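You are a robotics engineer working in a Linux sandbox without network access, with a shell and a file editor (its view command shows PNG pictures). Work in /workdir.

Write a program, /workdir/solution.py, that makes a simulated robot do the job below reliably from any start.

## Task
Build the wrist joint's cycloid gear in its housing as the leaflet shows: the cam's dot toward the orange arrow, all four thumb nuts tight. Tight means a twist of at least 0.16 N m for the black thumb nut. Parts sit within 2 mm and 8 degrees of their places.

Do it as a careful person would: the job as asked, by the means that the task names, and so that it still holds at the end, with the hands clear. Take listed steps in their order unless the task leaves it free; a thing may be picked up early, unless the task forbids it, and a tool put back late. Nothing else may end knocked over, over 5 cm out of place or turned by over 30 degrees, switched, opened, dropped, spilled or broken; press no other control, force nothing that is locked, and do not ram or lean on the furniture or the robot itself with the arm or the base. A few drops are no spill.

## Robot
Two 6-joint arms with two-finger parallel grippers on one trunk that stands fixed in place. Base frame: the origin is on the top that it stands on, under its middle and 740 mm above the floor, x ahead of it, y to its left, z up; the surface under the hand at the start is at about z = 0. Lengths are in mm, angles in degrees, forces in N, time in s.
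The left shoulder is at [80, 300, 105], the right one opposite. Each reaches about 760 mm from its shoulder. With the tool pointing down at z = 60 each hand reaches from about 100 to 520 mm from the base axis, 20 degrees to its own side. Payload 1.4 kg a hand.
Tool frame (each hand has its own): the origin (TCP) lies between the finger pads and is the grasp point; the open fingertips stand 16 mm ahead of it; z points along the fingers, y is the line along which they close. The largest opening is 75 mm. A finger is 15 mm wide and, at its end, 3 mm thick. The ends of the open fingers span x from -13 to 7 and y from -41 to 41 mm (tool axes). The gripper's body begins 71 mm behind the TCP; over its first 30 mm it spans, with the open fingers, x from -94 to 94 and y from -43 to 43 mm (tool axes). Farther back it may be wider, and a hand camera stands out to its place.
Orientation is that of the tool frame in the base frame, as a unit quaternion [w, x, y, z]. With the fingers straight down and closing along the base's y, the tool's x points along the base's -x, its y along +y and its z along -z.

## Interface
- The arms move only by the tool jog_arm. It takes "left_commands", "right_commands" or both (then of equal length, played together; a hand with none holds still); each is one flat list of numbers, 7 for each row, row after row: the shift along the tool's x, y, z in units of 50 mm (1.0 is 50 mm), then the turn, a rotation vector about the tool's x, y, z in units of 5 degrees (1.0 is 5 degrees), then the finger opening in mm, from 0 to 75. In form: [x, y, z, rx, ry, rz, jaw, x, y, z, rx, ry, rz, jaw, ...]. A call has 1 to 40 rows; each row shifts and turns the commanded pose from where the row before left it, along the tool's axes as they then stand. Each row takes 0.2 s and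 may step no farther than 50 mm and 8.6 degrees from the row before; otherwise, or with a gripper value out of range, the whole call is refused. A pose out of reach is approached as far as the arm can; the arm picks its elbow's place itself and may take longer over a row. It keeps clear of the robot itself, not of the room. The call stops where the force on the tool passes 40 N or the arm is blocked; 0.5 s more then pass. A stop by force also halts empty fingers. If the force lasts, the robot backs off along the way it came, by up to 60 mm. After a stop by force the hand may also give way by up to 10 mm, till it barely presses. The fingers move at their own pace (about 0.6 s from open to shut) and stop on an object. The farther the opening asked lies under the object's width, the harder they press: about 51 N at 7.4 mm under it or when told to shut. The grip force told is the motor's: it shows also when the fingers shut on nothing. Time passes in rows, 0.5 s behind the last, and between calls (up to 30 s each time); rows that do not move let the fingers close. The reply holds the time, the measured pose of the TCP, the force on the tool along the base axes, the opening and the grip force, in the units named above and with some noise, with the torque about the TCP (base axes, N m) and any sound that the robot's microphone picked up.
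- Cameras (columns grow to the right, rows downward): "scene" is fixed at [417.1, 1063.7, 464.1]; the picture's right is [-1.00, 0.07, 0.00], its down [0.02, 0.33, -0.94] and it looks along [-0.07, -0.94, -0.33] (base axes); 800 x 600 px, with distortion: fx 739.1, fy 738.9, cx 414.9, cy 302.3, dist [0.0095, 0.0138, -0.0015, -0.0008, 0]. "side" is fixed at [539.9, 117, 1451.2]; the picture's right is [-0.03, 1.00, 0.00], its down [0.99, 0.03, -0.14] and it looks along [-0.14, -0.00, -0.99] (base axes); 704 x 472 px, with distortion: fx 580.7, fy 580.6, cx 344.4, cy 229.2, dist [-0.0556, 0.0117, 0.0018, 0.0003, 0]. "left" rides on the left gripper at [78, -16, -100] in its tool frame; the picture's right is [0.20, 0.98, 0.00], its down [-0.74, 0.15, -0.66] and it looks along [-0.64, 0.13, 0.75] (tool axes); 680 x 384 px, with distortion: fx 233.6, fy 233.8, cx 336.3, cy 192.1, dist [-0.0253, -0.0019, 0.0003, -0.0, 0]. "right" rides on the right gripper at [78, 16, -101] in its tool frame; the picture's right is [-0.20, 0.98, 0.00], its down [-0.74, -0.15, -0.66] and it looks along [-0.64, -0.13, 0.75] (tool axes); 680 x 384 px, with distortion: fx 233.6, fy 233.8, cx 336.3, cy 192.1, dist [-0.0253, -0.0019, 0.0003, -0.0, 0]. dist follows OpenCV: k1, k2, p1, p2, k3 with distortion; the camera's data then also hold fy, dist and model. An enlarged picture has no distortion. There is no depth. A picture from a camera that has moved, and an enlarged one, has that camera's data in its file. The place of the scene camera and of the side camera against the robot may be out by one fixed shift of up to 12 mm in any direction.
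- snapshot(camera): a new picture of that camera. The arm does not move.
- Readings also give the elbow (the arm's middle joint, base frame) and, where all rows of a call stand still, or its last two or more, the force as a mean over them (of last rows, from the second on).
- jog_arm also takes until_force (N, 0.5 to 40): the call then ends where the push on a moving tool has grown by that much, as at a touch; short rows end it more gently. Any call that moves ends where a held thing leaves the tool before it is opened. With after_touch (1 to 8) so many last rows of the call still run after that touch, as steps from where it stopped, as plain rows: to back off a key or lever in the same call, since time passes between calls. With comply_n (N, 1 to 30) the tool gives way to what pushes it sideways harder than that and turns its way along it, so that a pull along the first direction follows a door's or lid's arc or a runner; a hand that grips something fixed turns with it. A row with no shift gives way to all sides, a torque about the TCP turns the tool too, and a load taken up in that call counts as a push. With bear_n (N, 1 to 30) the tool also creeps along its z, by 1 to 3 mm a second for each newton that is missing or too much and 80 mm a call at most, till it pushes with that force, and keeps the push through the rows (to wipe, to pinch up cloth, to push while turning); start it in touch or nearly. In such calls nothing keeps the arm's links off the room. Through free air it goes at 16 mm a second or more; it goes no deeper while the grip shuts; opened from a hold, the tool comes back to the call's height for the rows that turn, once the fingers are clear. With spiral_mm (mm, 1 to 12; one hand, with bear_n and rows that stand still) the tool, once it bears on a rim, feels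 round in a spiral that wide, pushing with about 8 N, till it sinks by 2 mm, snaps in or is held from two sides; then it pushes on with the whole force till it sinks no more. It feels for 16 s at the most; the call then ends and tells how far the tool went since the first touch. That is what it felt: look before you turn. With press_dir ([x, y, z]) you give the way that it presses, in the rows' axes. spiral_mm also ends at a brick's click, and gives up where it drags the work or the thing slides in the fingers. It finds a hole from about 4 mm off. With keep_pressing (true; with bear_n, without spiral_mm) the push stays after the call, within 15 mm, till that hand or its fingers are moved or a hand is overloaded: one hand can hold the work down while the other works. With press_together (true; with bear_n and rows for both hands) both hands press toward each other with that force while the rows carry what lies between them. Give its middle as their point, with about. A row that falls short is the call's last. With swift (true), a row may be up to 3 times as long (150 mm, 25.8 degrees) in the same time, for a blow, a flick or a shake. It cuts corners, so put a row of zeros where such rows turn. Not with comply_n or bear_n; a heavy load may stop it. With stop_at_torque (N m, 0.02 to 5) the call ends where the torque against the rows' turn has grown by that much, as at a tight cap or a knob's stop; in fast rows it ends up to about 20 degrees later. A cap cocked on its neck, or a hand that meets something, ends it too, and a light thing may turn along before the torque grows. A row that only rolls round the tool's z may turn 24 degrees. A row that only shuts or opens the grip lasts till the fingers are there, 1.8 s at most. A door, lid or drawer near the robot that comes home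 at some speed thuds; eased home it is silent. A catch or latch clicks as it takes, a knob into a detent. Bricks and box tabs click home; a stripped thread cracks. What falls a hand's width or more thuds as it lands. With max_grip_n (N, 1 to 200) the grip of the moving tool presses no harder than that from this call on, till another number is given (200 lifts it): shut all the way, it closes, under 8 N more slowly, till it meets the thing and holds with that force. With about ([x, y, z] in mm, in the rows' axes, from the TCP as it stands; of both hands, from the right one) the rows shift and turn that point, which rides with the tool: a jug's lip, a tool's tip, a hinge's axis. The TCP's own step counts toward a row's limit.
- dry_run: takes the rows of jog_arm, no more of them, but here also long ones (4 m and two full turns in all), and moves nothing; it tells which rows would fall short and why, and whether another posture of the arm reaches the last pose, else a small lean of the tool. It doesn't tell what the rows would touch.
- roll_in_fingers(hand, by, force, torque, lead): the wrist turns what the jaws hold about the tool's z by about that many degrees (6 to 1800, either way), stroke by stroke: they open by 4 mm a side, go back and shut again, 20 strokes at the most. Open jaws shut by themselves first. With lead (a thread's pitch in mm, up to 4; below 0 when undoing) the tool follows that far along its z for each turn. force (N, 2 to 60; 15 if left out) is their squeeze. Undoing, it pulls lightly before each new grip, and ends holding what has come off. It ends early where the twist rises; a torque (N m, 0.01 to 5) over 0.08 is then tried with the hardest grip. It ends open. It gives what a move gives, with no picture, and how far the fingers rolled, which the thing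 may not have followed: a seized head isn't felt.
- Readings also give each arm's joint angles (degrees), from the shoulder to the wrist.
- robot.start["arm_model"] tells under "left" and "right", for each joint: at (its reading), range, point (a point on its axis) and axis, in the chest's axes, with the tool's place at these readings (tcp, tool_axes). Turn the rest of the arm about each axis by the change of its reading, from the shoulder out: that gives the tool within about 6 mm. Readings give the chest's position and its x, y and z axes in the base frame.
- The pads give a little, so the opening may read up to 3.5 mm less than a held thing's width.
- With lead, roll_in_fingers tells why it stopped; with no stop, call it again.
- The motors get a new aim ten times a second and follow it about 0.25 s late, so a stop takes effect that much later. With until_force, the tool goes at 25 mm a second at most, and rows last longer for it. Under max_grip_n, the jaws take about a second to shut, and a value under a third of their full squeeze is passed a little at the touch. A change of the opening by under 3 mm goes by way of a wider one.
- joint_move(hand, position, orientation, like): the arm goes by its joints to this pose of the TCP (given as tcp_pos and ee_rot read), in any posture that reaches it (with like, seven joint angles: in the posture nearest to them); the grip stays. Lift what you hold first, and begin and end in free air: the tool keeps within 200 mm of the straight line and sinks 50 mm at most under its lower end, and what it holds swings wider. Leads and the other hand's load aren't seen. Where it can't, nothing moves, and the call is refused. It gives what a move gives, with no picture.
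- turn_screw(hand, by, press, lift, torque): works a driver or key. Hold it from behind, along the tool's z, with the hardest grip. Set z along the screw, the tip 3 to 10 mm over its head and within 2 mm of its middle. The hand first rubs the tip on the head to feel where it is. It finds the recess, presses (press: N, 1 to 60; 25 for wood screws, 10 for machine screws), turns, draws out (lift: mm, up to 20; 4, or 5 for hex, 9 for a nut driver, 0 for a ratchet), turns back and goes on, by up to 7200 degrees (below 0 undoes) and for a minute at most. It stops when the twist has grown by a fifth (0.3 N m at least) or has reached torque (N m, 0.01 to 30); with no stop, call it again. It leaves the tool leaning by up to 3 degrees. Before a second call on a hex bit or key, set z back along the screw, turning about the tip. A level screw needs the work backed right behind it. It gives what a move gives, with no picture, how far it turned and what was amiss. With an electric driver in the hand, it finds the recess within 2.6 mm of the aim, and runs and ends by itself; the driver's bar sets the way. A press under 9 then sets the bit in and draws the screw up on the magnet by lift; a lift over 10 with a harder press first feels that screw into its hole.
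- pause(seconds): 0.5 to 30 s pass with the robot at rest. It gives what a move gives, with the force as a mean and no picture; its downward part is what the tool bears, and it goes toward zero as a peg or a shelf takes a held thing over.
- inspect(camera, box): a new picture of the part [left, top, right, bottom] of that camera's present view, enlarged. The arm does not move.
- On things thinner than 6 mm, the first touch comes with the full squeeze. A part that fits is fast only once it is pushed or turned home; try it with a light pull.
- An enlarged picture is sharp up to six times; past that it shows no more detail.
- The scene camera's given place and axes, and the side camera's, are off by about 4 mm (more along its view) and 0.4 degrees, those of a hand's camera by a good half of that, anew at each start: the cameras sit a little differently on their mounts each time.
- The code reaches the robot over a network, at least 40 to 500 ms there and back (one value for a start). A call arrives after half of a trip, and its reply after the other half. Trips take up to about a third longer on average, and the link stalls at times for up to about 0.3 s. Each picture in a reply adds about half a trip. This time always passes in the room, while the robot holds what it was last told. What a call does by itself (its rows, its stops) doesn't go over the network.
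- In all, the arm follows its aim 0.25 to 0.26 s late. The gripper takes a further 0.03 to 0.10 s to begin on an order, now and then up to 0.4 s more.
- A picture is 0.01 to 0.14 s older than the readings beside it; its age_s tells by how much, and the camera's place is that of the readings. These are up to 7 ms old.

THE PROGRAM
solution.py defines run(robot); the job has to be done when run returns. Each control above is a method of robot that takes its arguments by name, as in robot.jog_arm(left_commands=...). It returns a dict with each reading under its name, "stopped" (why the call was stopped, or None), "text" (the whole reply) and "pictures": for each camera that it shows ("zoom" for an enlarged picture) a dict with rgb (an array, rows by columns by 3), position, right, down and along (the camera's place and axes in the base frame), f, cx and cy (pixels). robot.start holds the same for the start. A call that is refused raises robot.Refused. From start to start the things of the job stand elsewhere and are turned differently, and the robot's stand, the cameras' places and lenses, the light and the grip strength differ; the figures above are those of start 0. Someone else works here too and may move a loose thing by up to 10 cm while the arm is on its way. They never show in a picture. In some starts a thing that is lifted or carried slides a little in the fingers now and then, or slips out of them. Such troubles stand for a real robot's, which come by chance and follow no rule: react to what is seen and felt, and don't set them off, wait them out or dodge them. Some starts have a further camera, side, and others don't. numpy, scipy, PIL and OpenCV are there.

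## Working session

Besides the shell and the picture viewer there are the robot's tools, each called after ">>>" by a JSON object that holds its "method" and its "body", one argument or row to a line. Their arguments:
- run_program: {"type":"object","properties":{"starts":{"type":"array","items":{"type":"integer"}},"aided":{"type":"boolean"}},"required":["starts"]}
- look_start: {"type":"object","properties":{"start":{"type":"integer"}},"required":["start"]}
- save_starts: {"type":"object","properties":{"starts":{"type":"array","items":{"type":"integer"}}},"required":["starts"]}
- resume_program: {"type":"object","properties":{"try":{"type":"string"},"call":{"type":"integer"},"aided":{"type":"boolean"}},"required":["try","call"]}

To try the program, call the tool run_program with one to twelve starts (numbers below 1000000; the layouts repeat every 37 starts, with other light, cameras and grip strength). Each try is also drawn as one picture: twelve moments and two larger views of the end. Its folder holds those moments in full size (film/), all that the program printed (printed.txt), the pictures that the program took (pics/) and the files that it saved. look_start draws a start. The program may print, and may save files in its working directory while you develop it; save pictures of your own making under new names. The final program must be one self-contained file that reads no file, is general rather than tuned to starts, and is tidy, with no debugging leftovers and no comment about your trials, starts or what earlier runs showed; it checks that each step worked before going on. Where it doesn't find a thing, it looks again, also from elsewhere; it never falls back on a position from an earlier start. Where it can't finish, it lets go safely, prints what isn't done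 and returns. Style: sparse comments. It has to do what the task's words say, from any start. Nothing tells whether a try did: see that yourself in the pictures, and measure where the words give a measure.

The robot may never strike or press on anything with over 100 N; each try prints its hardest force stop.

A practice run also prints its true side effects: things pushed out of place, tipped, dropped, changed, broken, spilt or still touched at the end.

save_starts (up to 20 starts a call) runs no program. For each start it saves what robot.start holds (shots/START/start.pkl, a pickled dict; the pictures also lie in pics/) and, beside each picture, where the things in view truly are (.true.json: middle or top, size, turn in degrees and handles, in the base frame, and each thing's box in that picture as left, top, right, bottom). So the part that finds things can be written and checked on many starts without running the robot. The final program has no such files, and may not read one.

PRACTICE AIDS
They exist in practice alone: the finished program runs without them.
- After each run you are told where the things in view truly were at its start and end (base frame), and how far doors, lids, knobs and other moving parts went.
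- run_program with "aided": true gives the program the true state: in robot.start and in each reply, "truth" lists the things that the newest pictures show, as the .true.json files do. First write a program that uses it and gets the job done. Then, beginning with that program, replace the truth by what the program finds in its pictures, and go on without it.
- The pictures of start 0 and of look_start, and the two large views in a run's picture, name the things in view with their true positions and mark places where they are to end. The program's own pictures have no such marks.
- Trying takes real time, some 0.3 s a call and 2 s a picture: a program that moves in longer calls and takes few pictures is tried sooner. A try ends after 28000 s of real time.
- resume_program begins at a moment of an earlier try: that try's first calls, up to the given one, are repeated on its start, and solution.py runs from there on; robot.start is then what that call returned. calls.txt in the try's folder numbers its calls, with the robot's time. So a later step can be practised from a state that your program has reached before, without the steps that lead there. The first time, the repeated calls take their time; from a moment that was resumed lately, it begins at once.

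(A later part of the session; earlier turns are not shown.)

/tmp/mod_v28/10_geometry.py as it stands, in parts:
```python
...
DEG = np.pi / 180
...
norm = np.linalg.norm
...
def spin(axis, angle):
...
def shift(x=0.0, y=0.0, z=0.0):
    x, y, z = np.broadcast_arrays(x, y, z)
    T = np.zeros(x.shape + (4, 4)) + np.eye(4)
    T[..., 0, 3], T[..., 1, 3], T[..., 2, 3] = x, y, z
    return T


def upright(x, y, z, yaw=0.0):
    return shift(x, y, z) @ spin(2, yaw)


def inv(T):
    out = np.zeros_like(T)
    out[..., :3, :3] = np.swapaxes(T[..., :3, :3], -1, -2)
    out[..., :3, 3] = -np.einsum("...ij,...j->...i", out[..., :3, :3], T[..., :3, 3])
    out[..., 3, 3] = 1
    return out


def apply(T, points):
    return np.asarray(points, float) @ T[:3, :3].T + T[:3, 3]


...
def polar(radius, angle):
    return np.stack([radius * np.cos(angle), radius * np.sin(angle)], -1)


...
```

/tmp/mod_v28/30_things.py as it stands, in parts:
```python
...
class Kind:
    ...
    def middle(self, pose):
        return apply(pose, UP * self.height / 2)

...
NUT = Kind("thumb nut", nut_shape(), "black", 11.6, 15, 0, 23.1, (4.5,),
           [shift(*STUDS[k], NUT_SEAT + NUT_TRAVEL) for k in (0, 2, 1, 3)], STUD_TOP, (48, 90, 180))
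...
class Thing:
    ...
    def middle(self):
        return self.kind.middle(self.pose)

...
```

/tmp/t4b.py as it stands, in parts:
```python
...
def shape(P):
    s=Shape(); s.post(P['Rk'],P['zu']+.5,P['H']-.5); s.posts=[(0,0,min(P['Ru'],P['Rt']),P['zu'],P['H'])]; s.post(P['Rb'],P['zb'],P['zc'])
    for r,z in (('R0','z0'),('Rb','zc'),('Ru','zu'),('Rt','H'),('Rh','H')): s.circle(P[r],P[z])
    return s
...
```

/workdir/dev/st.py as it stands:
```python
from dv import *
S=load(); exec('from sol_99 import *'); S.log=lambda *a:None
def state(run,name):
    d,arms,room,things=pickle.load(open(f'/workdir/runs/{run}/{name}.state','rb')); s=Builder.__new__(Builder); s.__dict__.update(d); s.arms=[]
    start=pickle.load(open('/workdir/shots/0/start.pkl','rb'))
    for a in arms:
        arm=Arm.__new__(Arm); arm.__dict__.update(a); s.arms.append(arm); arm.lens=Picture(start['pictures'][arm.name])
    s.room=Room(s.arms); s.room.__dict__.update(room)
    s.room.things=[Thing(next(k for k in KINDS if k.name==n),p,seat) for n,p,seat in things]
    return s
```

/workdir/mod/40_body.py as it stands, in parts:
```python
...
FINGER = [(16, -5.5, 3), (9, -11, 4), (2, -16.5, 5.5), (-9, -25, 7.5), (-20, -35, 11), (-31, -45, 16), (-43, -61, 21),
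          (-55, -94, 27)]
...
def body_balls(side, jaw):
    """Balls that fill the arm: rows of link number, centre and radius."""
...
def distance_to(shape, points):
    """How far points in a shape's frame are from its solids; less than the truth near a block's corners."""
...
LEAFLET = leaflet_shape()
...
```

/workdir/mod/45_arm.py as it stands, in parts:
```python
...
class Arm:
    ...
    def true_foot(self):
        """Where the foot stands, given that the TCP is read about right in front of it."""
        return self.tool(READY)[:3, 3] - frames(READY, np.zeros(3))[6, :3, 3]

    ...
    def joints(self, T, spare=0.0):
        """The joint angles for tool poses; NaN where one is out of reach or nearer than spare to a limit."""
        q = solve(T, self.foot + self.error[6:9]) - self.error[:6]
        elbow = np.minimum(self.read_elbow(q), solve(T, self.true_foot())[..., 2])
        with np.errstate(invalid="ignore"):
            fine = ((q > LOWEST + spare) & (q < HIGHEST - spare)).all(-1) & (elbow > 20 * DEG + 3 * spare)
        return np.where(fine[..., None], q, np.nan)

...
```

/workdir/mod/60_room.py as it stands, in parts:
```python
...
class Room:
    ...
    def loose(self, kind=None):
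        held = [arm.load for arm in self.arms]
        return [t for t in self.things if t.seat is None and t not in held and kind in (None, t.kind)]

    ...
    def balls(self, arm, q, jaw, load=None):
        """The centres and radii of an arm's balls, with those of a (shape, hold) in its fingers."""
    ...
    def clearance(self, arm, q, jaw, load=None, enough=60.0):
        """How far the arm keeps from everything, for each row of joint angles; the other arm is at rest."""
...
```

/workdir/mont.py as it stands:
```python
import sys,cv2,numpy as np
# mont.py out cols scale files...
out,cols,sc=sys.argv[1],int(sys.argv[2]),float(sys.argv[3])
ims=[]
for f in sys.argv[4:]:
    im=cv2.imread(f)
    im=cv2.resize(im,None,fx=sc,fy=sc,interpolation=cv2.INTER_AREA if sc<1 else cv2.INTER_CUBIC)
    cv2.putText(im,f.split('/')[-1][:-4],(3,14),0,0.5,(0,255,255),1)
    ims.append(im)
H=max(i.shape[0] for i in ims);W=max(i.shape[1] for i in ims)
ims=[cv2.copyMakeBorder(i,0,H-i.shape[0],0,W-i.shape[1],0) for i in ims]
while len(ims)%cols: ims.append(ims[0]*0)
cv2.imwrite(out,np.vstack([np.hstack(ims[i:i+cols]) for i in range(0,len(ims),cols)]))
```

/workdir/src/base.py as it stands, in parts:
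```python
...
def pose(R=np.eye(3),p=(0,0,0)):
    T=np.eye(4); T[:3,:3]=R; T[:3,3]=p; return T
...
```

>>> {"method": "run_program", "body": {
  "starts": [133,22,59,96,49,32]
}}

```text
start 133: the program ran to its end; ended at 859 s after 740 calls; force stops 0; side effects: none; picture: runs/029_start133/film.png
truly, at the start (base frame, mm): eccentric cam middle [161.0, 192.0, 9.0], turned 121.0 degrees; bronze roller middle [435.0, -209.0, 8.0], turned 55.0 degrees; bronze roller middle [188.0, 73.0, 8.0], turned -103.0 degrees; bronze roller middle [163.0, -32.0, 8.0], turned 35.0 degrees; bronze roller middle [225.0, -165.0, 8.0], turned 84.0 degrees; bronze roller middle [62.0, -115.0, 8.0], turned 81.0 degrees; bronze roller middle [330.0, -49.0, 8.0], turned 83.0 degrees; bronze roller middle [281.0, -62.0, 8.0], turned 138.0 degrees; bronze roller middle [287.0, -169.0, 8.0], turned 17.0 degrees; cycloid disc middle [261.0, 48.0, 12.0], turned 157.0 degrees; output flange middle [457.0, -91.0, 20.0], turned -164.0 degrees; ball bearing middle [231.0, -269.0, 5.0], turned -161.0 degrees; gear cover middle [516.0, -320.0, 11.0], turned -33.0 degrees; black thumb nut middle [691.0, -267.0, 8.0], turned -57.0 degrees; black thumb nut middle [401.0, -248.0, 8.0], turned -32.0 degrees; black thumb nut middle [404.0, -454.0, 8.0], turned -135.0 degrees
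truly, at the end (base frame, mm): eccentric cam middle [161.0, 192.0, 9.0], turned 121.0 degrees; bronze roller middle [435.0, -209.0, 8.0], turned 55.0 degrees; bronze roller middle [188.0, 73.0, 8.0], turned -103.0 degrees; bronze roller middle [163.0, -32.0, 8.0], turned 35.0 degrees; bronze roller middle [225.0, -165.0, 8.0], turned 84.0 degrees; bronze roller middle [62.0, -115.0, 8.0], turned 81.0 degrees; bronze roller middle [330.0, -49.0, 8.0], turned 83.0 degrees; bronze roller middle [281.0, -62.0, 8.0], turned 138.0 degrees; bronze roller middle [287.0, -169.0, 8.0], turned 17.0 degrees; cycloid disc middle [261.0, 48.0, 12.0], turned 157.0 degrees; output flange middle [457.0, -91.0, 20.0], turned -164.0 degrees; ball bearing middle [231.0, -269.0, 5.0], turned -161.0 degrees; gear cover middle [516.0, -320.0, 11.0], turned -33.0 degrees; black thumb nut middle [691.0, -267.0, 8.0], turned -57.0 degrees; black thumb nut middle [401.0, -248.0, 8.0], turned -32.0 degrees; black thumb nut middle [404.0, -454.0, 8.0], turned -135.0 degrees
t739/0/inf t736/0/inf t735/0/inf t734/0/inf t733/0/inf t732/0/inf t732/0/inf t732/0/inf t731/0/inf t731/0/inf t731/0/inf t729/0/inf t729/0/inf t727/0/inf t728/0/inf t726/0/inf none

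start 22: the program ran to its end; ended at 1118 s after 766 calls; force stops 0; side effects: none; picture: runs/029_start22/film.png
truly, at the start (base frame, mm): eccentric cam middle [161.0, 192.0, 9.0], turned 121.0 degrees; bronze roller middle [435.0, -209.0, 8.0], turned 55.0 degrees; bronze roller middle [188.0, 73.0, 8.0], turned -103.0 degrees; bronze roller middle [163.0, -32.0, 8.0], turned 35.0 degrees; bronze roller middle [225.0, -165.0, 8.0], turned 84.0 degrees; bronze roller middle [62.0, -115.0, 8.0], turned 81.0 degrees; bronze roller middle [330.0, -49.0, 8.0], turned 83.0 degrees; bronze roller middle [281.0, -62.0, 8.0], turned 138.0 degrees; bronze roller middle [287.0, -169.0, 8.0], turned 17.0 degrees; cycloid disc middle [261.0, 48.0, 12.0], turned 157.0 degrees; output flange middle [457.0, -91.0, 20.0], turned -164.0 degrees; ball bearing middle [231.0, -269.0, 5.0], turned -161.0 degrees; gear cover middle [516.0, -320.0, 11.0], turned -33.0 degrees; black thumb nut middle [691.0, -267.0, 8.0], turned -57.0 degrees; black thumb nut middle [401.0, -248.0, 8.0], turned -32.0 degrees; black thumb nut middle [404.0, -454.0, 8.0], turned -135.0 degrees
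truly, at the end (base frame, mm): eccentric cam middle [161.0, 192.0, 9.0], turned 121.0 degrees; bronze roller middle [435.0, -209.0, 8.0], turned 55.0 degrees; bronze roller middle [188.0, 73.0, 8.0], turned -103.0 degrees; bronze roller middle [163.0, -32.0, 8.0], turned 35.0 degrees; bronze roller middle [225.0, -165.0, 8.0], turned 84.0 degrees; bronze roller middle [62.0, -115.0, 8.0], turned 81.0 degrees; bronze roller middle [330.0, -49.0, 8.0], turned 83.0 degrees; bronze roller middle [281.0, -62.0, 8.0], turned 138.0 degrees; bronze roller middle [287.0, -169.0, 8.0], turned 17.0 degrees; cycloid disc middle [261.0, 48.0, 12.0], turned 157.0 degrees; output flange middle [457.0, -91.0, 20.0], turned -164.0 degrees; ball bearing middle [231.0, -269.0, 5.0], turned -161.0 degrees; gear cover middle [516.0, -320.0, 11.0], turned -33.0 degrees; black thumb nut middle [399.0, -383.0, 8.0], turned -65.0 degrees; black thumb nut middle [401.0, -248.0, 8.0], turned -32.0 degrees; black thumb nut middle [404.0, -454.0, 8.0], turned -135.0 degrees
t737/0/inf t733/0/inf t637/0/1 t743/0/inf t740/0/inf t740/0/inf t740/0/inf t740/0/inf t739/0/inf t739/0/inf t732/0/inf t737/0/inf t736/0/inf t736/0/inf t736/0/inf t734/0/inf

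start 59: the program ran to its end; ended at 761 s after 614 calls; force stops 0; side effects: none; picture: runs/029_start59/film.png
truly, at the start (base frame, mm): eccentric cam middle [161.0, 192.0, 9.0], turned 121.0 degrees; bronze roller middle [435.0, -209.0, 8.0], turned 55.0 degrees; bronze roller middle [188.0, 73.0, 8.0], turned -103.0 degrees; bronze roller middle [163.0, -32.0, 8.0], turned 35.0 degrees; bronze roller middle [225.0, -165.0, 8.0], turned 84.0 degrees; bronze roller middle [62.0, -115.0, 8.0], turned 81.0 degrees; bronze roller middle [330.0, -49.0, 8.0], turned 83.0 degrees; bronze roller middle [281.0, -62.0, 8.0], turned 138.0 degrees; bronze roller middle [287.0, -169.0, 8.0], turned 17.0 degrees; cycloid disc middle [261.0, 48.0, 12.0], turned 157.0 degrees; output flange middle [457.0, -91.0, 20.0], turned -164.0 degrees; ball bearing middle [231.0, -269.0, 5.0], turned -161.0 degrees; gear cover middle [516.0, -320.0, 11.0], turned -33.0 degrees; black thumb nut middle [691.0, -267.0, 8.0], turned -57.0 degrees; black thumb nut middle [401.0, -248.0, 8.0], turned -32.0 degrees; black thumb nut middle [404.0, -454.0, 8.0], turned -135.0 degrees
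truly, at the end (base frame, mm): eccentric cam middle [161.0, 192.0, 9.0], turned 121.0 degrees; bronze roller middle [435.0, -209.0, 8.0], turned 55.0 degrees; bronze roller middle [188.0, 73.0, 8.0], turned -103.0 degrees; bronze roller middle [163.0, -32.0, 8.0], turned 35.0 degrees; bronze roller middle [225.0, -165.0, 8.0], turned 84.0 degrees; bronze roller middle [62.0, -115.0, 8.0], turned 81.0 degrees; bronze roller middle [330.0, -49.0, 8.0], turned 83.0 degrees; bronze roller middle [281.0, -62.0, 8.0], turned 138.0 degrees; bronze roller middle [287.0, -169.0, 8.0], turned 17.0 degrees; cycloid disc middle [261.0, 48.0, 12.0], turned 157.0 degrees; output flange middle [457.0, -91.0, 20.0], turned -164.0 degrees; ball bearing middle [231.0, -269.0, 5.0], turned -161.0 degrees; gear cover middle [516.0, -320.0, 11.0], turned -33.0 degrees; black thumb nut middle [691.0, -267.0, 8.0], turned -57.0 degrees; black thumb nut middle [401.0, -248.0, 8.0], turned -32.0 degrees; black thumb nut middle [404.0, -454.0, 8.0], turned -135.0 degrees
t742/0/inf t738/0/inf t735/0/inf t734/0/inf t731/0/inf t731/0/inf t731/0/inf t729/0/inf t729/0/inf t727/0/inf t726/0/inf t723/0/inf none t726/0/inf none t723/0/inf none t724/0/inf none t725/0/inf none

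start 96: the program ran to its end; ended at 561 s after 394 calls; force stops 0; side effects: none; picture: runs/029_start96/film.png
truly, at the start (base frame, mm): eccentric cam middle [161.0, 192.0, 9.0], turned 121.0 degrees; bronze roller middle [435.0, -209.0, 8.0], turned 55.0 degrees; bronze roller middle [188.0, 73.0, 8.0], turned -103.0 degrees; bronze roller middle [163.0, -32.0, 8.0], turned 35.0 degrees; bronze roller middle [225.0, -165.0, 8.0], turned 84.0 degrees; bronze roller middle [62.0, -115.0, 8.0], turned 81.0 degrees; bronze roller middle [330.0, -49.0, 8.0], turned 83.0 degrees; bronze roller middle [281.0, -62.0, 8.0], turned 138.0 degrees; bronze roller middle [287.0, -169.0, 8.0], turned 17.0 degrees; cycloid disc middle [261.0, 48.0, 12.0], turned 157.0 degrees; output flange middle [457.0, -91.0, 20.0], turned -164.0 degrees; ball bearing middle [231.0, -269.0, 5.0], turned -161.0 degrees; gear cover middle [516.0, -320.0, 11.0], turned -33.0 degrees; black thumb nut middle [691.0, -267.0, 8.0], turned -57.0 degrees; black thumb nut middle [401.0, -248.0, 8.0], turned -32.0 degrees; black thumb nut middle [404.0, -454.0, 8.0], turned -135.0 degrees
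truly, at the end (base frame, mm): eccentric cam middle [161.0, 192.0, 9.0], turned 121.0 degrees; bronze roller middle [435.0, -209.0, 8.0], turned 55.0 degrees; bronze roller middle [188.0, 73.0, 8.0], turned -103.0 degrees; bronze roller middle [163.0, -32.0, 8.0], turned 35.0 degrees; bronze roller middle [225.0, -165.0, 8.0], turned 84.0 degrees; bronze roller middle [62.0, -115.0, 8.0], turned 81.0 degrees; bronze roller middle [330.0, -49.0, 8.0], turned 83.0 degrees; bronze roller middle [281.0, -62.0, 8.0], turned 138.0 degrees; bronze roller middle [287.0, -169.0, 8.0], turned 17.0 degrees; cycloid disc middle [261.0, 48.0, 12.0], turned 157.0 degrees; output flange middle [457.0, -91.0, 20.0], turned -164.0 degrees; ball bearing middle [231.0, -269.0, 5.0], turned -161.0 degrees; gear cover middle [516.0, -320.0, 11.0], turned -33.0 degrees; black thumb nut middle [691.0, -267.0, 8.0], turned -57.0 degrees; black thumb nut middle [401.0, -248.0, 8.0], turned -32.0 degrees; black thumb nut middle [404.0, -454.0, 8.0], turned -135.0 degrees
t730/0/inf t726/0/inf none t729/0/inf t725/0/inf none t726/0/inf none t734/0/inf t722/0/inf none t721/0/inf none t731/0/inf none t728/0/inf t724/0/inf none t736/0/inf t730/0/inf t722/0/inf none t733/0/inf t720/0/inf none

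start 49: the program ran to its end; ended at 516 s after 329 calls; force stops 0; side effects: none; picture: runs/029_start49/film.png
truly, at the start (base frame, mm): eccentric cam middle [179.0, -95.0, 9.0], turned -31.0 degrees; bronze roller middle [276.0, 101.0, 8.0], turned -139.0 degrees; bronze roller middle [215.0, 66.0, 8.0], turned 42.0 degrees; bronze roller middle [186.0, 4.0, 8.0], turned -67.0 degrees; bronze roller middle [213.0, 167.0, 8.0], turned -17.0 degrees; bronze roller middle [49.0, 160.0, 8.0], turned -105.0 degrees; bronze roller middle [357.0, 255.0, 8.0], turned 63.0 degrees; bronze roller middle [198.0, 290.0, 8.0], turned 28.0 degrees; bronze roller middle [380.0, 80.0, 8.0], turned 70.0 degrees; cycloid disc middle [273.0, 10.0, 12.0], turned -11.0 degrees; output flange middle [643.0, -318.0, 20.0], turned -123.0 degrees; ball bearing middle [488.0, -60.0, 5.0], turned 164.0 degrees; gear cover middle [531.0, -175.0, 11.0], turned -54.0 degrees; black thumb nut middle [255.0, -74.0, 8.0], turned -120.0 degrees; black thumb nut middle [362.0, -205.0, 8.0], turned 145.0 degrees; black thumb nut middle [371.0, -335.0, 8.0], turned -37.0 degrees
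truly, at the end (base frame, mm): eccentric cam middle [179.0, -95.0, 9.0], turned -31.0 degrees; bronze roller middle [276.0, 101.0, 8.0], turned -139.0 degrees; bronze roller middle [215.0, 66.0, 8.0], turned 42.0 degrees; bronze roller middle [186.0, 4.0, 8.0], turned -67.0 degrees; bronze roller middle [213.0, 167.0, 8.0], turned -17.0 degrees; bronze roller middle [49.0, 160.0, 8.0], turned -105.0 degrees; bronze roller middle [357.0, 255.0, 8.0], turned 63.0 degrees; bronze roller middle [198.0, 290.0, 8.0], turned 28.0 degrees; bronze roller middle [380.0, 80.0, 8.0], turned 70.0 degrees; cycloid disc middle [273.0, 10.0, 12.0], turned -11.0 degrees; output flange middle [643.0, -318.0, 20.0], turned -123.0 degrees; ball bearing middle [488.0, -60.0, 5.0], turned 164.0 degrees; gear cover middle [531.0, -175.0, 11.0], turned -54.0 degrees; black thumb nut middle [255.0, -74.0, 8.0], turned -120.0 degrees; black thumb nut middle [362.0, -205.0, 8.0], turned 145.0 degrees; black thumb nut middle [371.0, -335.0, 8.0], turned -37.0 degrees
t722/0/inf t718/0/inf t712/48/inf t717/0/inf t707/0/inf t687/0/inf t682/0/inf t666/0/inf t657/0/inf t642/0/inf t414/48/inf none

start 32: the program ran to its end; ended at 376 s after 267 calls; force stops 0; side effects: none; picture: runs/029_start32/film.png
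truly, at the start (base frame, mm): eccentric cam middle [159.0, 98.0, 9.0], turned -150.0 degrees; bronze roller middle [96.0, 64.0, 8.0], turned -39.0 degrees; bronze roller middle [228.0, 207.0, 8.0], turned -172.0 degrees; bronze roller middle [282.0, 160.0, 8.0], turned -20.0 degrees; bronze roller middle [279.0, 17.0, 8.0], turned 117.0 degrees; bronze roller middle [310.0, 138.0, 8.0], turned 142.0 degrees; bronze roller middle [317.0, 102.0, 8.0], turned 137.0 degrees; bronze roller middle [278.0, -73.0, 8.0], turned -104.0 degrees; bronze roller middle [48.0, 146.0, 8.0], turned 11.0 degrees; cycloid disc middle [189.0, -97.0, 12.0], turned 89.0 degrees; output flange middle [285.0, -162.0, 20.0], turned -21.0 degrees; ball bearing middle [403.0, 38.0, 5.0], turned -118.0 degrees; gear cover middle [531.0, -170.0, 11.0], turned 103.0 degrees; black thumb nut middle [708.0, -351.0, 8.0], turned -66.0 degrees; black thumb nut middle [472.0, -18.0, 8.0], turned -10.0 degrees; black thumb nut middle [607.0, -303.0, 8.0], turned 172.0 degrees
truly, at the end (base frame, mm): eccentric cam middle [159.0, 98.0, 9.0], turned -150.0 degrees; bronze roller middle [96.0, 64.0, 8.0], turned -39.0 degrees; bronze roller middle [228.0, 207.0, 8.0], turned -172.0 degrees; bronze roller middle [282.0, 160.0, 8.0], turned -20.0 degrees; bronze roller middle [279.0, 17.0, 8.0], turned 117.0 degrees; bronze roller middle [310.0, 138.0, 8.0], turned 142.0 degrees; bronze roller middle [317.0, 102.0, 8.0], turned 137.0 degrees; bronze roller middle [278.0, -73.0, 8.0], turned -104.0 degrees; bronze roller middle [48.0, 146.0, 8.0], turned 11.0 degrees; cycloid disc middle [189.0, -97.0, 12.0], turned 89.0 degrees; output flange middle [285.0, -162.0, 20.0], turned -21.0 degrees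; ball bearing middle [403.0, 38.0, 5.0], turned -118.0 degrees; gear cover middle [531.0, -170.0, 11.0], turned 103.0 degrees; black thumb nut middle [431.0, -343.0, 8.0], turned -56.0 degrees; black thumb nut middle [472.0, -18.0, 8.0], turned -10.0 degrees; black thumb nut middle [607.0, -303.0, 8.0], turned 172.0 degrees
t756/0/inf t738/0/inf t723/0/inf t697/0/inf t673/0/8 t660/0/1 t644/0/1 t642/0/1
```

```bash
cd /workdir; for s in 133 22; do echo == $s; grep -E "PULL|hook|pulled|  short|  press|TROUBLE|LOST|  !|sight" runs/029_start$s/log.txt | sed 's/np.float64//g; s/array//g' | cut -c1-170 | head -42; done
```

```text
== 133
 147.4   84 PULL 70.0 8 [ 11.54 -58.11]
 174.1   85 sight thumb nut right  q [  6.11  69.14  50.71 -13.07  -4.21  76.9 ] moved [ 0.    0.    0.   -1.86  2.22 -0.94] lag [ 0.02 -0.19 -0.4   0.03 -0.07 -0.05]
 178.8   86   hook 110.0 [-0.4   0.81  0.27] [  9.87  68.46  51.08 -13.21  -4.09  76.85] [ 1.4  0.6 -0.5] [4.44] 119
 181.9   88   hook 110.0 [ 0.87 -1.87 -0.58] [  9.97  68.81  51.41 -13.95  -3.69  77.16] [-0.6  0.1  1.3] [3.9] 124
 181.9   88   short [0. 0. 0.]
 186.4   88   press [ 1.2   0.34 -1.19] [-0.1  0.2  0.8] 125
 187.9   89   pulled [ 3.44 -5.85 -1.93] [0.3 0.3 1. ] (([-3.85,  3.47, -1.04]), (0.0))
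 190.4   89   pulled [  5.25 -15.69  -5.09] [ 0.9  0.8 -0.2] (([-5.89, 13.28, -1.13]), (0.0))
 203.5   92 PULL 70.0 8 [ 11.53 -58.33]
 217.0   93 sight thumb nut right  q [  7.16  67.97  52.71 -14.35   0.74  78.61] moved [ 0.    0.    0.   -0.22  1.56 -1.15] lag [-0.03 -0.08 -0.09 -0.01 -0.23 -0.02]
 220.9   94   hook 110.0 [-0.57  1.42  0.32] [ 10.77  67.89  52.8  -14.53   0.69  78.57] [-0.8 -1.1  0.3] [1.42] 139
 224.5   95   hook 110.0 [ 0.3  -0.42 -0.55] [ 10.97  68.37  52.38 -14.57   0.72  78.85] [ 1.2 -1.   0.3] [0.06] 144
 224.5   95   short [0. 0. 0.]
 228.1   95   press [ 1.84  0.53 -0.42] [2.9 1.7 0.5] 145
 229.6   96   pulled [ 3.34 -4.04 -1.31] [1.1 0.1 1. ] (([-2.46, -0.08,  1.92]), (0.0))
 232.2   97   pulled [  4.85 -13.71  -3.37] [ 0.1 -0.7  0.7] (([-5.6 , 12.06, -1.  ]), (0.0))
 242.7  100 PULL 70.0 8 [ 11.54 -58.36]
 259.2  101 sight thumb nut right  q [  6.02  68.85  51.04 -13.36  -4.24  76.99] moved [ 0.    0.   -0.    0.24  1.84 -1.28] lag [ 0.06 -0.12 -0.12 -0.06 -0.03 -0.14]
 263.3  103   hook 110.0 [-0.36  0.9   0.44] [  9.76  69.04  50.81 -13.54  -4.02  76.85] [ 0.  -0.4 -0.1] [5.9] 159
 265.6  104   hook 110.0 [-0.17  0.11 -0.11] [  9.85  69.04  51.   -13.76  -4.    76.87] [-0.1 -0.4  1. ] [4.95] 164
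 265.6  104   short [0. 0. 0.]
 270.0  104   press [ 1.28  0.77 -1.29] [-1.6 -1.3  0.6] 165
 271.5  105   pulled [ 3.56 -3.33 -1.93] [1.9 0.9 0.1] (([-2.29,  0.38,  0.76]), (0.0))
 274.1  105   pulled [  4.69 -13.15  -4.16] [-1.3  0.7  0.7] (([-4.82, 10.4 , -1.21]), (0.0))
 289.0  109 PULL 70.0 8 [ 11.53 -58.36]
 304.2  110 sight thumb nut right  q [  5.96  68.73  51.55 -13.77  -4.2   76.79] moved [ 0.    0.   -0.   -0.53  2.11 -1.47] lag [ 0.1  -0.22 -0.2   0.13 -0.08  0.06]
 307.4  111   hook 110.0 [-0.16  0.98  0.77] [  9.74  68.6   51.45 -13.65  -4.08  76.89] [-1.1 -0.3  0. ] [5.37] 179
 312.0  112   hook 110.0 [ 0.3  -0.86 -0.29] [  9.91  68.91  51.47 -14.37  -3.73  77.34] [-0.3 -0.2 -0.8] [4.5] 184
 312.0  112   short [0. 0. 0.]
 316.4  112   press [ 0.73  0.86 -1.85] [-3.9 -0.5  1.5] 185
 317.9  114   pulled [ 2.66 -4.1  -2.52] [-4.1 -0.6  0.8] (([-0.91,  0.63,  0.31]), (0.0))
 320.6  114   pulled [  3.67 -14.91  -8.48] [2.9 1.3 0.4] (([-4.42, 13.83, -0.78]), (0.0))
 335.4  118 PULL 70.0 8 [ 11.62 -58.34]
 351.1  119 sight thumb nut right  q [  6.19  68.24  51.95 -13.89  -4.01  76.8 ] moved [ 0.    0.   -0.   -0.26  1.09 -1.15] lag [-0.05 -0.11  0.15 -0.13 -0.27  0.04]
 355.3  120   hook 110.0 [-0.19  1.57  0.28] [  9.72  68.26  52.31 -14.25  -4.29  77.09] [-1.4 -1.   0.2] [4.72] 199
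 357.4  122   hook 110.0 [ 0.12 -0.21 -0.1 ] [  9.92  68.29  52.28 -14.28  -4.18  77.1 ] [-0.4 -0.4  0.8] [2.96] 204
 357.4  122   short [0. 0. 0.]
 362.6  122   press [ 0.85  0.52 -1.54] [ 0.6 -0.7  1.2] 205
 364.1  122   pulled [ 2.64 -3.53 -2.52] [-4.4 -1.4  1.2] (([-1.17, -0.82, -1.43]), (0.0))
 365.7  122   pulled [  3.87 -14.57  -6.75] [-5.2 -0.5 -0.3] (([-4.35, 12.38, -1.34]), (0.0))
 379.1  125 PULL 70.0 8 [ 11.77 -58.34]
 394.9  127 sight thumb nut right  q [  6.68  68.16  50.18 -11.71  -3.79  62.23] moved [ 0.    0.    0.    0.02  2.38 -0.99] lag [ 0.09 -0.17 -0.36  0.1   0.09 -0.17]
== 22
 153.9   71 PULL 67.0 8 [ 11.36 -57.99]
 190.4   73 sight thumb nut right  q [ 7.24 66.01 52.43 -9.08  0.65 79.28] moved [ 0.    0.    0.    4.32  1.72 -3.47] lag [ 0.09 -0.08  0.57 -0.67 -0.08  0.01]
 196.1   73   hook 113.0 [ 0.19 -0.52  0.55] [10.93 67.63 50.28 -9.    0.65 79.36] [-5.4 -0.8  1. ] [4.7] 72
 199.5   73   hook 113.0 [ 0.32 -1.11  0.29] [10.84 68.3  49.5  -8.4   0.62 79.33] [-1.1 -1.  -0.8] [4.39] 74
 199.5   73   short [0. 0. 0.]
 205.8   73   press [ 0.5  -0.22 -1.82] [ 0.5 -0.1  0.3] 75
 208.0   73   pulled [ 2.14 -6.88 -1.94] [-0.6 -0.1 -0.3] (([-1.61,  4.23, -3.15]), (0.0))
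 210.3   74   pulled [  3.08 -16.08  -3.06] [-1.5 -0.8  0. ] (([-12.13,  16.88,  -0.09]), (0.0))
 233.2   78 PULL 70.0 8 [ 11.67 -58.19]
 250.3   79 LOST thumb nut [ 771.48 -122.6     0.  ]
 318.4   95 sight thumb nut right  q [ 6.46 41.25 73.35 12.29 12.16 14.03] moved [ 0.    0.   -0.   -0.6  -4.6  -2.94] lag [-0.07  0.11  0.23  0.04  0.08  0.37]
 353.0  105 PULL 73.0 8 [ 11.85 -57.89]
 386.2  106 sight thumb nut right  q [  6.25  69.48  48.64 -15.01  -8.16  61.38] moved [ 0.    0.    0.   -0.75 -5.06 -3.32] lag [ 0.04 -0.03  0.29  0.04 -0.22  0.12]
 393.1  107   hook 107.0 [-0.31  0.41  1.3 ] [  9.26  69.04  50.55 -16.22  -9.14  61.45] [ 1.4  0.8 -0.1] [7.28] 136
 398.6  107   hook 107.0 [ 0.22 -0.39 -0.5 ] [  9.35  69.07  50.71 -16.43  -8.65  61.69] [-1.1  0.3 -0.4] [6.51] 138
 398.6  107   short [0. 0. 0.]
 404.9  107   press [-0.21  0.17 -2.44] [-1.8 -1.   0.8] 139
 407.2  108   pulled [ 1.81 -7.05 -0.92] [-2.  -0.3  1.1] (([-1.32,  3.1 , -2.58]), (0.0))
 410.6  109   pulled [  3.78 -15.91  -2.47] [-2.1 -0.1  0.6] (([-4.32, 10.98, -3.09]), (0.0))
 429.2  112 PULL 70.0 8 [ 10.98 -58.03]
 452.2  114 sight thumb nut right  q [  6.86  66.01  55.   -15.16   0.33  79.14] moved [ 0.    0.   -0.   -1.86  3.23 -2.98] lag [ 0.12  0.12  0.43 -0.19  0.26  0.15]
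 456.7  114   hook 110.0 [1.86 0.03 0.3 ] [ 10.92  66.17  56.28 -16.21   1.45  79.42] [-2.8  0.  -0.5] [3.16] 153
 459.2  114   hook 110.0 [ 0.24 -1.25 -0.21] [ 10.8   66.58  55.82 -16.32   0.85  79.63] [-1.1  0.   0.6] [4.35] 155
 459.2  114   short [0. 0. 0.]
 465.3  114   press [ 0.54 -0.86 -0.69] [-0.5  0.   1.5] 156
 467.5  114   pulled [ 2.27 -8.4  -1.78] [0.8 0.2 0.5] (([-1.7 ,  6.06, -3.07]), (0.0))
 487.9  117 PULL 70.0 8 [ 10.99 -58.03]
 508.9  118 sight thumb nut right  q [  6.9   66.25  54.36 -14.77   0.25  79.2 ] moved [ 0.    0.   -0.   -0.33  1.65 -4.  ] lag [ 0.1   0.04  0.73 -0.42  0.34  0.09]
 512.3  118   hook 110.0 [-0.35  0.66  1.08] [ 10.61  66.41  55.83 -16.08   1.02  79.44] [-3.9  0.2  0.9] [5.07] 160
 515.7  118   hook 110.0 [ 0.39 -1.97  0.02] [ 10.63  66.93  55.3  -16.1    0.47  79.33] [-1.1  0.   0.4] [4.53] 162
 515.7  118   short [0. 0. 0.]
 521.8  118   press [0.02 0.66 0.91] [ 3.7  0.5 -0.4] 163
 524.0  118   pulled [ 1.91 -7.94  0.21] [ 0.8 -0.2 -0.1] (([-1.51,  6.7 , -2.97]), (0.0))
 544.5  121 PULL 70.0 8 [ 11.   -58.03]
 563.3  122 sight thumb nut right  q [  6.89  66.27  54.66 -15.17   0.57  79.36] moved [ 0.    0.   -0.   -0.57  1.89 -3.83] lag [ 0.12  0.02  0.43 -0.02  0.02 -0.07]
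 570.1  122   hook 110.0 [0.28 0.15 1.87] [ 10.66  66.51  55.28 -15.74   0.73  79.38] [ 5.3  1.5 -0.5] [4.74] 167
 572.5  122   hook 110.0 [-0.19  0.26 -0.63] [ 10.69  66.6   55.45 -16.03   0.75  79.38] [ 1.5  0.3 -0.5] [4.46] 169
 572.5  122   short [0. 0. 0.]
 578.8  122   press [ 0.39  0.36 -2.24] [1.2 0.1 0.5] 170
 581.0  123   pulled [ 1.85 -5.74 -1.89] [-0.8 -0.8  0.6] (([-1.12,  1.95, -3.36]), (0.0))
 583.3  123   pulled [  3.76 -13.37  -3.25] [1.3 0.5 0.4] (([-3.59,  9.59, -3.35]), (0.0))
 601.7  126 PULL 70.0 8 [ 10.92 -58.04]
```

```bash
cd /workdir && ls runs/029_start133/ov_12[3-9]* runs/029_start133/ov_13[0-2]*; python3 mont.py v/a.png 3 1 runs/029_start133/ov_12[4-9]* runs/029_start133/ov_13[0-2]*
```

```text
runs/029_start133/ov_123_thumb_nut_180.jpg
runs/029_start133/ov_124_hook.jpg
runs/029_start133/ov_125_press.jpg
runs/029_start133/ov_126_thumb_nut_0.jpg
runs/029_start133/ov_127_thumb_nut_48.jpg
runs/029_start133/ov_128_thumb_nut_90.jpg
runs/029_start133/ov_129_thumb_nut_180.jpg
runs/029_start133/ov_130_thumb_nut_0.jpg
runs/029_start133/ov_131_thumb_nut_0.jpg
runs/029_start133/ov_132_thumb_nut_48.jpg
```

View /workdir/v/a.png

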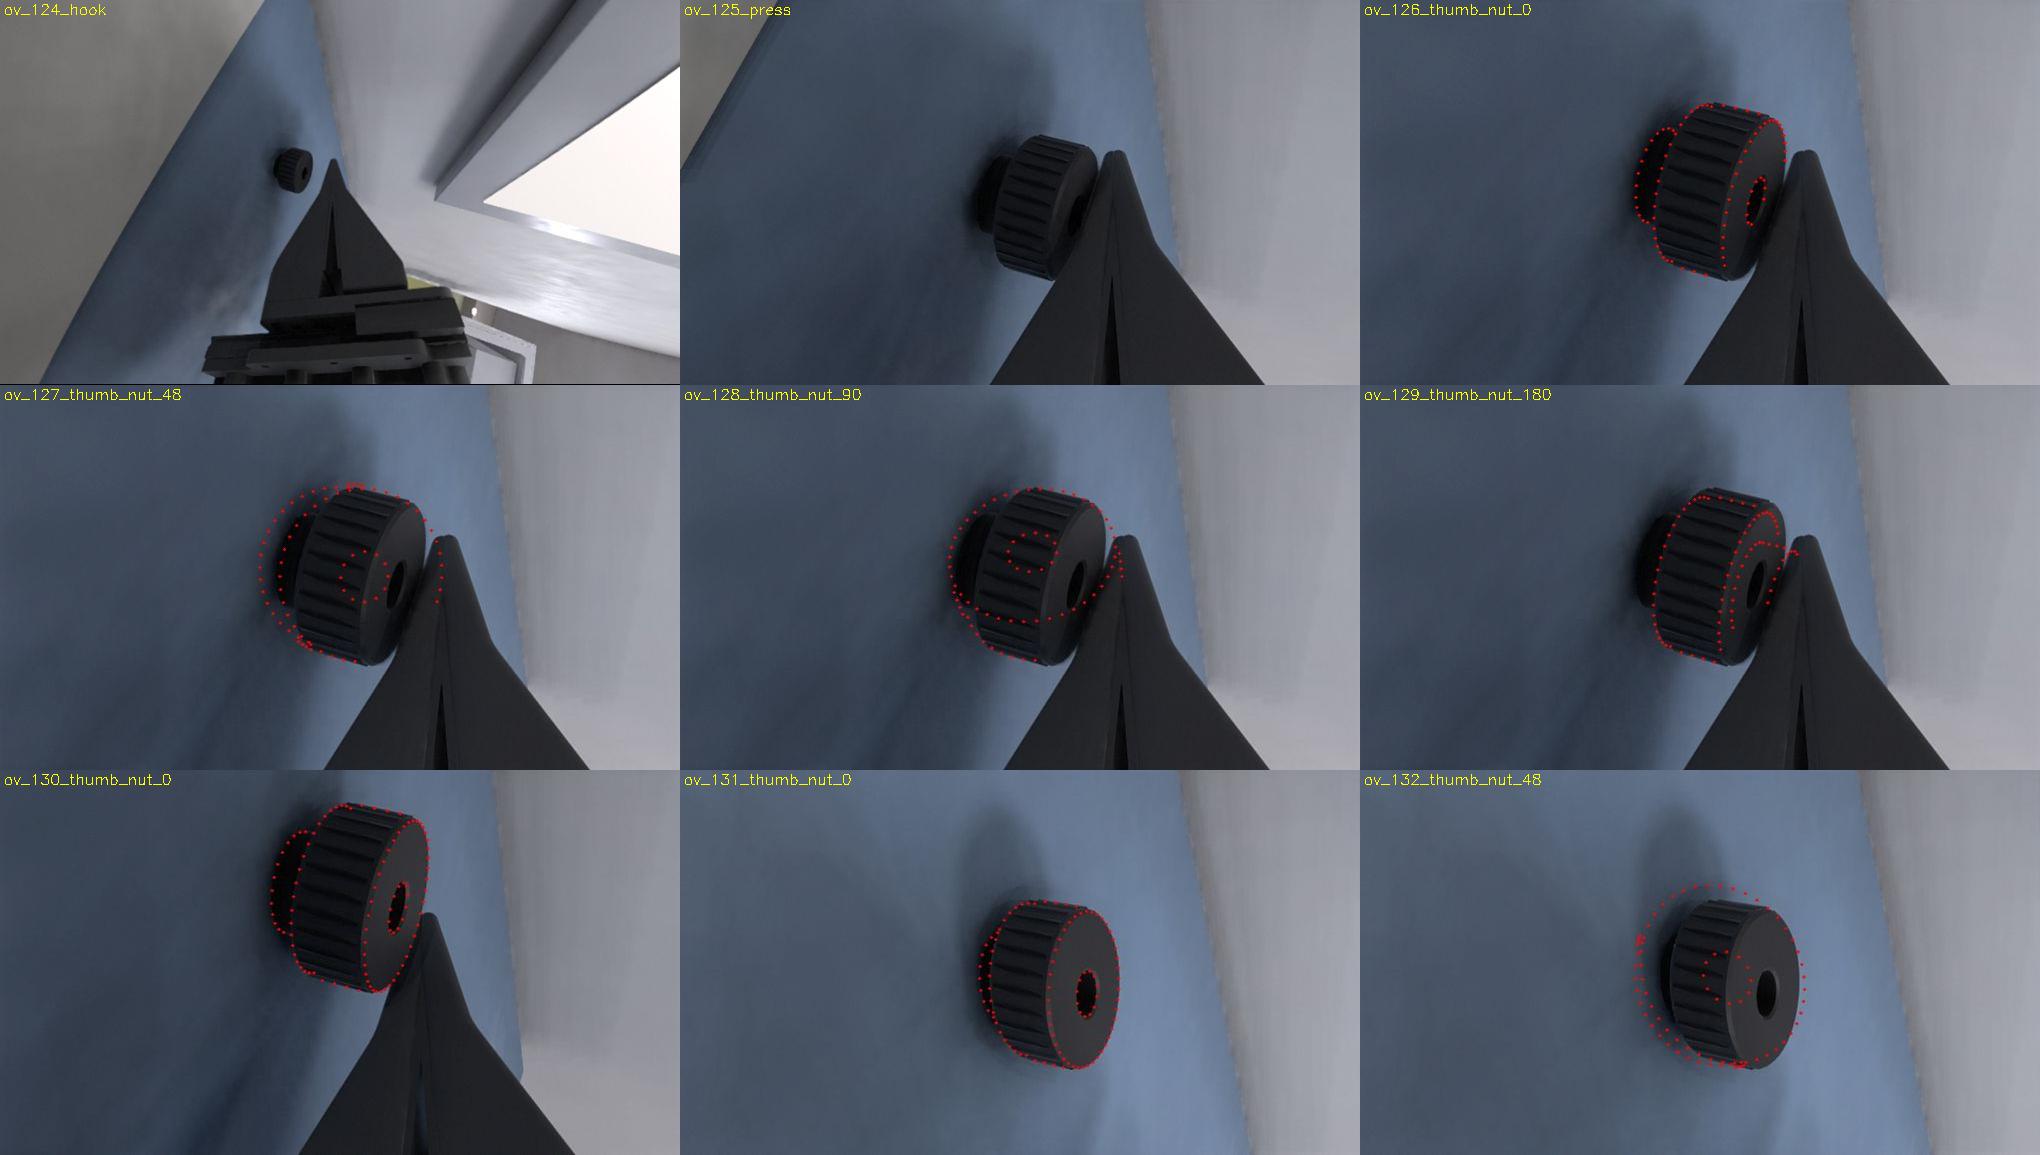

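```bash
cd /workdir && cat > /tmp/t14.py <<'EOF'
import sys; sys.path.insert(0,'/workdir/dev')
from st import *
for run in ('029_start133','029_start22','029_start59','029_start96'):
    s=state(run,'survey')
    t=max(s.room.loose(NUT),key=lambda t:t.pose[0,3]); arm=s.arms[1]; s.room.things=[]
    m=t.middle(); out=np.arctan2(*(m-arm.foot)[1::-1]); kind=t.kind
    print(run,m,norm(m-arm.foot),apply(inv(s.room.leaflet),m), arm.true_foot()-arm.foot, arm.error[6:9])
    points = apply(t.pose, kind.shape.samples[:, :3])
    heading, pitch, roll, bite = np.array(list(product(range(-12, 33, 2), range(58, 78, 3), range(45,81,5), (6,9,12,15,18,22)))).T
    edges = points[(points @ np.c_[polar(0.3, out + heading * DEG+np.pi/2), np.ones(len(heading))].T).argmax(0)]
    thick=np.interp(16-bite,[f[0] for f in FINGER[::-1]],[f[2] for f in FINGER[::-1]])
    tools = (upright(*edges.T, out + heading * DEG) @ spin(1, np.pi - pitch * DEG) @ upright(0, 0, bite - 16, roll * DEG) @ shift(-4, thick))
    def cl(T):
        q=arm.joints(T,2.5*DEG); ok=np.nonzero(~np.isnan(q).any(1))[0]; c=np.full(len(T),-99.)
        if len(ok): c[ok]=np.concatenate([s.room.clearance(arm,q[k],0,enough=30) for k in np.array_split(ok,20) if len(k)])
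        return c
    c=np.minimum(cl(tools),cl(shift(z=7)@tools)); o=np.argsort(-c)[:4]
    for j in o:
        q=arm.joints(tools[j:j+1]); cen,rad,link=s.room.balls(arm,q,0); L=apply(inv(s.room.leaflet),cen[0]); d=distance_to(LEAFLET,L)-rad; k=np.argsort(d)[:3]
        print('  ',heading[j],pitch[j],roll[j],bite[j],c[j].round(1),'elbow %.0f'%(q[0,2]/DEG),[(body_balls(-1,0)[i].round().astype(int).tolist(),round(float(d[i]))) for i in k],'table',round((cen[0,:,2]-rad).min()))
EOF
python3 /tmp/t14.py; grep -E "PULL|sight|LOST|TROU" runs/029_start96/log.txt | cut -c1-150 | head -20
```

```text
029_start133 [ 776.96 -122.52    7.5 ] 738.6378999027457 [275.14 149.33   5.92] [-0.83 -1.04 -7.33] [11.61  2.19 -1.84]
   10 70 65 15 5.7 elbow 43 [([4, 0, 0, 0, 40], 7), ([6, 0, 5, -112, 10], 9), ([6, 20, 8, -112, 10], 10)] table 7
   10 70 70 15 5.3 elbow 44 [([4, 0, 0, 0, 40], 7), ([6, 0, 5, -112, 10], 10), ([6, 20, 8, -112, 10], 10)] table 6
   8 67 80 15 5.1 elbow 43 [([4, 0, 0, 0, 40], 6), ([6, 0, 5, -112, 10], 9), ([6, 20, 8, -112, 10], 10)] table 8
   8 70 70 15 5.1 elbow 46 [([4, 0, 0, 0, 40], 6), ([6, 0, 5, -112, 10], 6), ([6, 20, 8, -112, 10], 12)] table 6
029_start22 [ 775.58 -124.02    7.5 ] 736.9408938573512 [274.84 147.17   4.52] [ 0.01 -0.1  -5.51] [13.29  3.93 -7.07]
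   8 70 70 15 5.3 elbow 51 [([6, 0, 5, -112, 10], 7), ([4, 0, 0, 0, 40], 8), ([6, 20, 8, -112, 10], 10)] table 6
   6 67 75 15 5.2 elbow 48 [([4, 0, 0, 0, 40], 6), ([6, 0, 5, -112, 10], 6), ([3, -55, 0, 74, 45], 11)] table 9
   6 67 80 15 5.1 elbow 49 [([4, 0, 0, 0, 40], 6), ([6, 0, 5, -112, 10], 7), ([3, -55, 0, 74, 45], 11)] table 8
   8 70 65 15 5.0 elbow 51 [([6, 0, 5, -112, 10], 6), ([4, 0, 0, 0, 40], 8), ([6, 20, 8, -112, 10], 10)] table 7
029_start59 [ 779.08 -116.97    7.5 ] 742.0463387493794 [273.75 150.73   1.31] [-0.04 -0.44 -7.53] [13.94  2.72 -3.99]
   10 70 65 12 5.1 elbow 45 [([4, 0, 0, 0, 40], 6), ([6, 0, 5, -112, 10], 7), ([6, 20, 8, -112, 10], 11)] table 8
   10 70 70 12 5.0 elbow 46 [([4, 0, 0, 0, 40], 6), ([6, 0, 5, -112, 10], 8), ([6, 20, 8, -112, 10], 10)] table 7
   8 67 80 12 4.9 elbow 45 [([4, 0, 0, 0, 40], 6), ([6, 0, 5, -112, 10], 8), ([3, -55, 0, 74, 45], 10)] table 9
   10 70 75 12 4.8 elbow 47 [([4, 0, 0, 0, 40], 6), ([6, 0, 5, -112, 10], 9), ([6, 20, 8, -112, 10], 10)] table 5
029_start96 [ 769.53 -130.61    7.5 ] 729.51068762243 [278.31 134.62   8.64] [ 0.81 -0.32 -7.3 ] [9.98 3.32 3.5 ]
   2 64 80 22 4.8 elbow 43 [([6, 0, 5, -112, 10], 6), ([6, 20, 8, -112, 10], 10), ([4, 0, 0, 35, 36], 10)] table 9
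   4 67 75 22 4.6 elbow 45 [([6, 0, 5, -112, 10], 6), ([6, 20, 8, -112, 10], 9), ([4, 0, 0, 0, 40], 11)] table 7
   6 70 65 22 4.6 elbow 46 [([6, 0, 5, -112, 10], 6), ([6, 20, 8, -112, 10], 9), ([4, 0, 0, 0, 40], 11)] table 6
   6 67 60 22 4.4 elbow 40 [([6, 0, 5, -112, 10], 6), ([6, 20, 8, -112, 10], 9), ([4, 0, 0, 0, 40], 11)] table 9
 124.2   65 PULL 70.0 8 [ 11.01 -58.54]
 146.9   67 sight thumb nut right  q [  6.78  66.2   54.94 -15.87   0.38  78.69] moved [ 0.    0.    0.    1.32  5.61 -4.  ] lag [ 0.2   0.29 -0.15  0
 174.1   75 LOST thumb nut [ 764.33 -125.21    0.  ]
 183.9   81 PULL 67.0 8 [ 11.11 -58.6 ]
 207.1   81 sight thumb nut right  q [ 7.41 67.13 48.91 -7.14  1.05 64.14] moved [ 0.    0.   -0.    2.98  6.59 -4.  ] lag [ 0.11  0.24 -1.21  0.69  0
 238.9   89 LOST thumb nut [ 764.1  -127.47    0.  ]
 246.6   96 LOST thumb nut [ 766.14 -132.97    0.  ]
 255.2  101 PULL 70.0 8 [ 10.96 -58.55]
 276.2  103 sight thumb nut right  q [  6.94  67.71  52.61 -14.48   0.65  78.64] moved [  0.     0.     0.   -14.15   6.99  -0.46] lag [ 0.02  0.23 -0
 293.2  107 LOST thumb nut [ 760.03 -123.36    0.  ]
 293.2  112 LOST thumb nut [ 759.4 -123.5    0. ]
 309.9  120 LOST thumb nut [ 768.53 -119.17    0.  ]
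 320.1  127 PULL 64.0 8 [ 11.44 -58.53]
 346.1  129 sight thumb nut right  q [ 7.29 67.27 47.01 -3.07  0.47 79.  ] moved [ 0.    0.    0.    2.86  1.53 -4.  ] lag [ 0.1   0.52 -0.32  0.2   0
 378.5  137 LOST thumb nut [ 762.03 -122.55    0.  ]
 396.5  145 PULL 73.0 8 [ 11.84 -58.4 ]
 420.5  147 sight thumb nut right  q [  7.16  68.97  49.33 -16.09  -3.7   62.45] moved [ 0.    0.    0.   -2.57 -4.62 -4.  ] lag [ 0.09  0.18  0.28 -0
 451.1  155 PULL 64.0 8 [ 11.42 -58.53]
 468.2  155 sight thumb nut right  q [ 7.27 68.36 45.26 -2.11  0.39 78.94] moved [ 0.    0.    0.    0.73  3.76 -4.  ] lag [ 0.1   0.05  0.2  -0.13  0
 499.4  165 LOST thumb nut [ 759.48 -121.73    0.  ]
```

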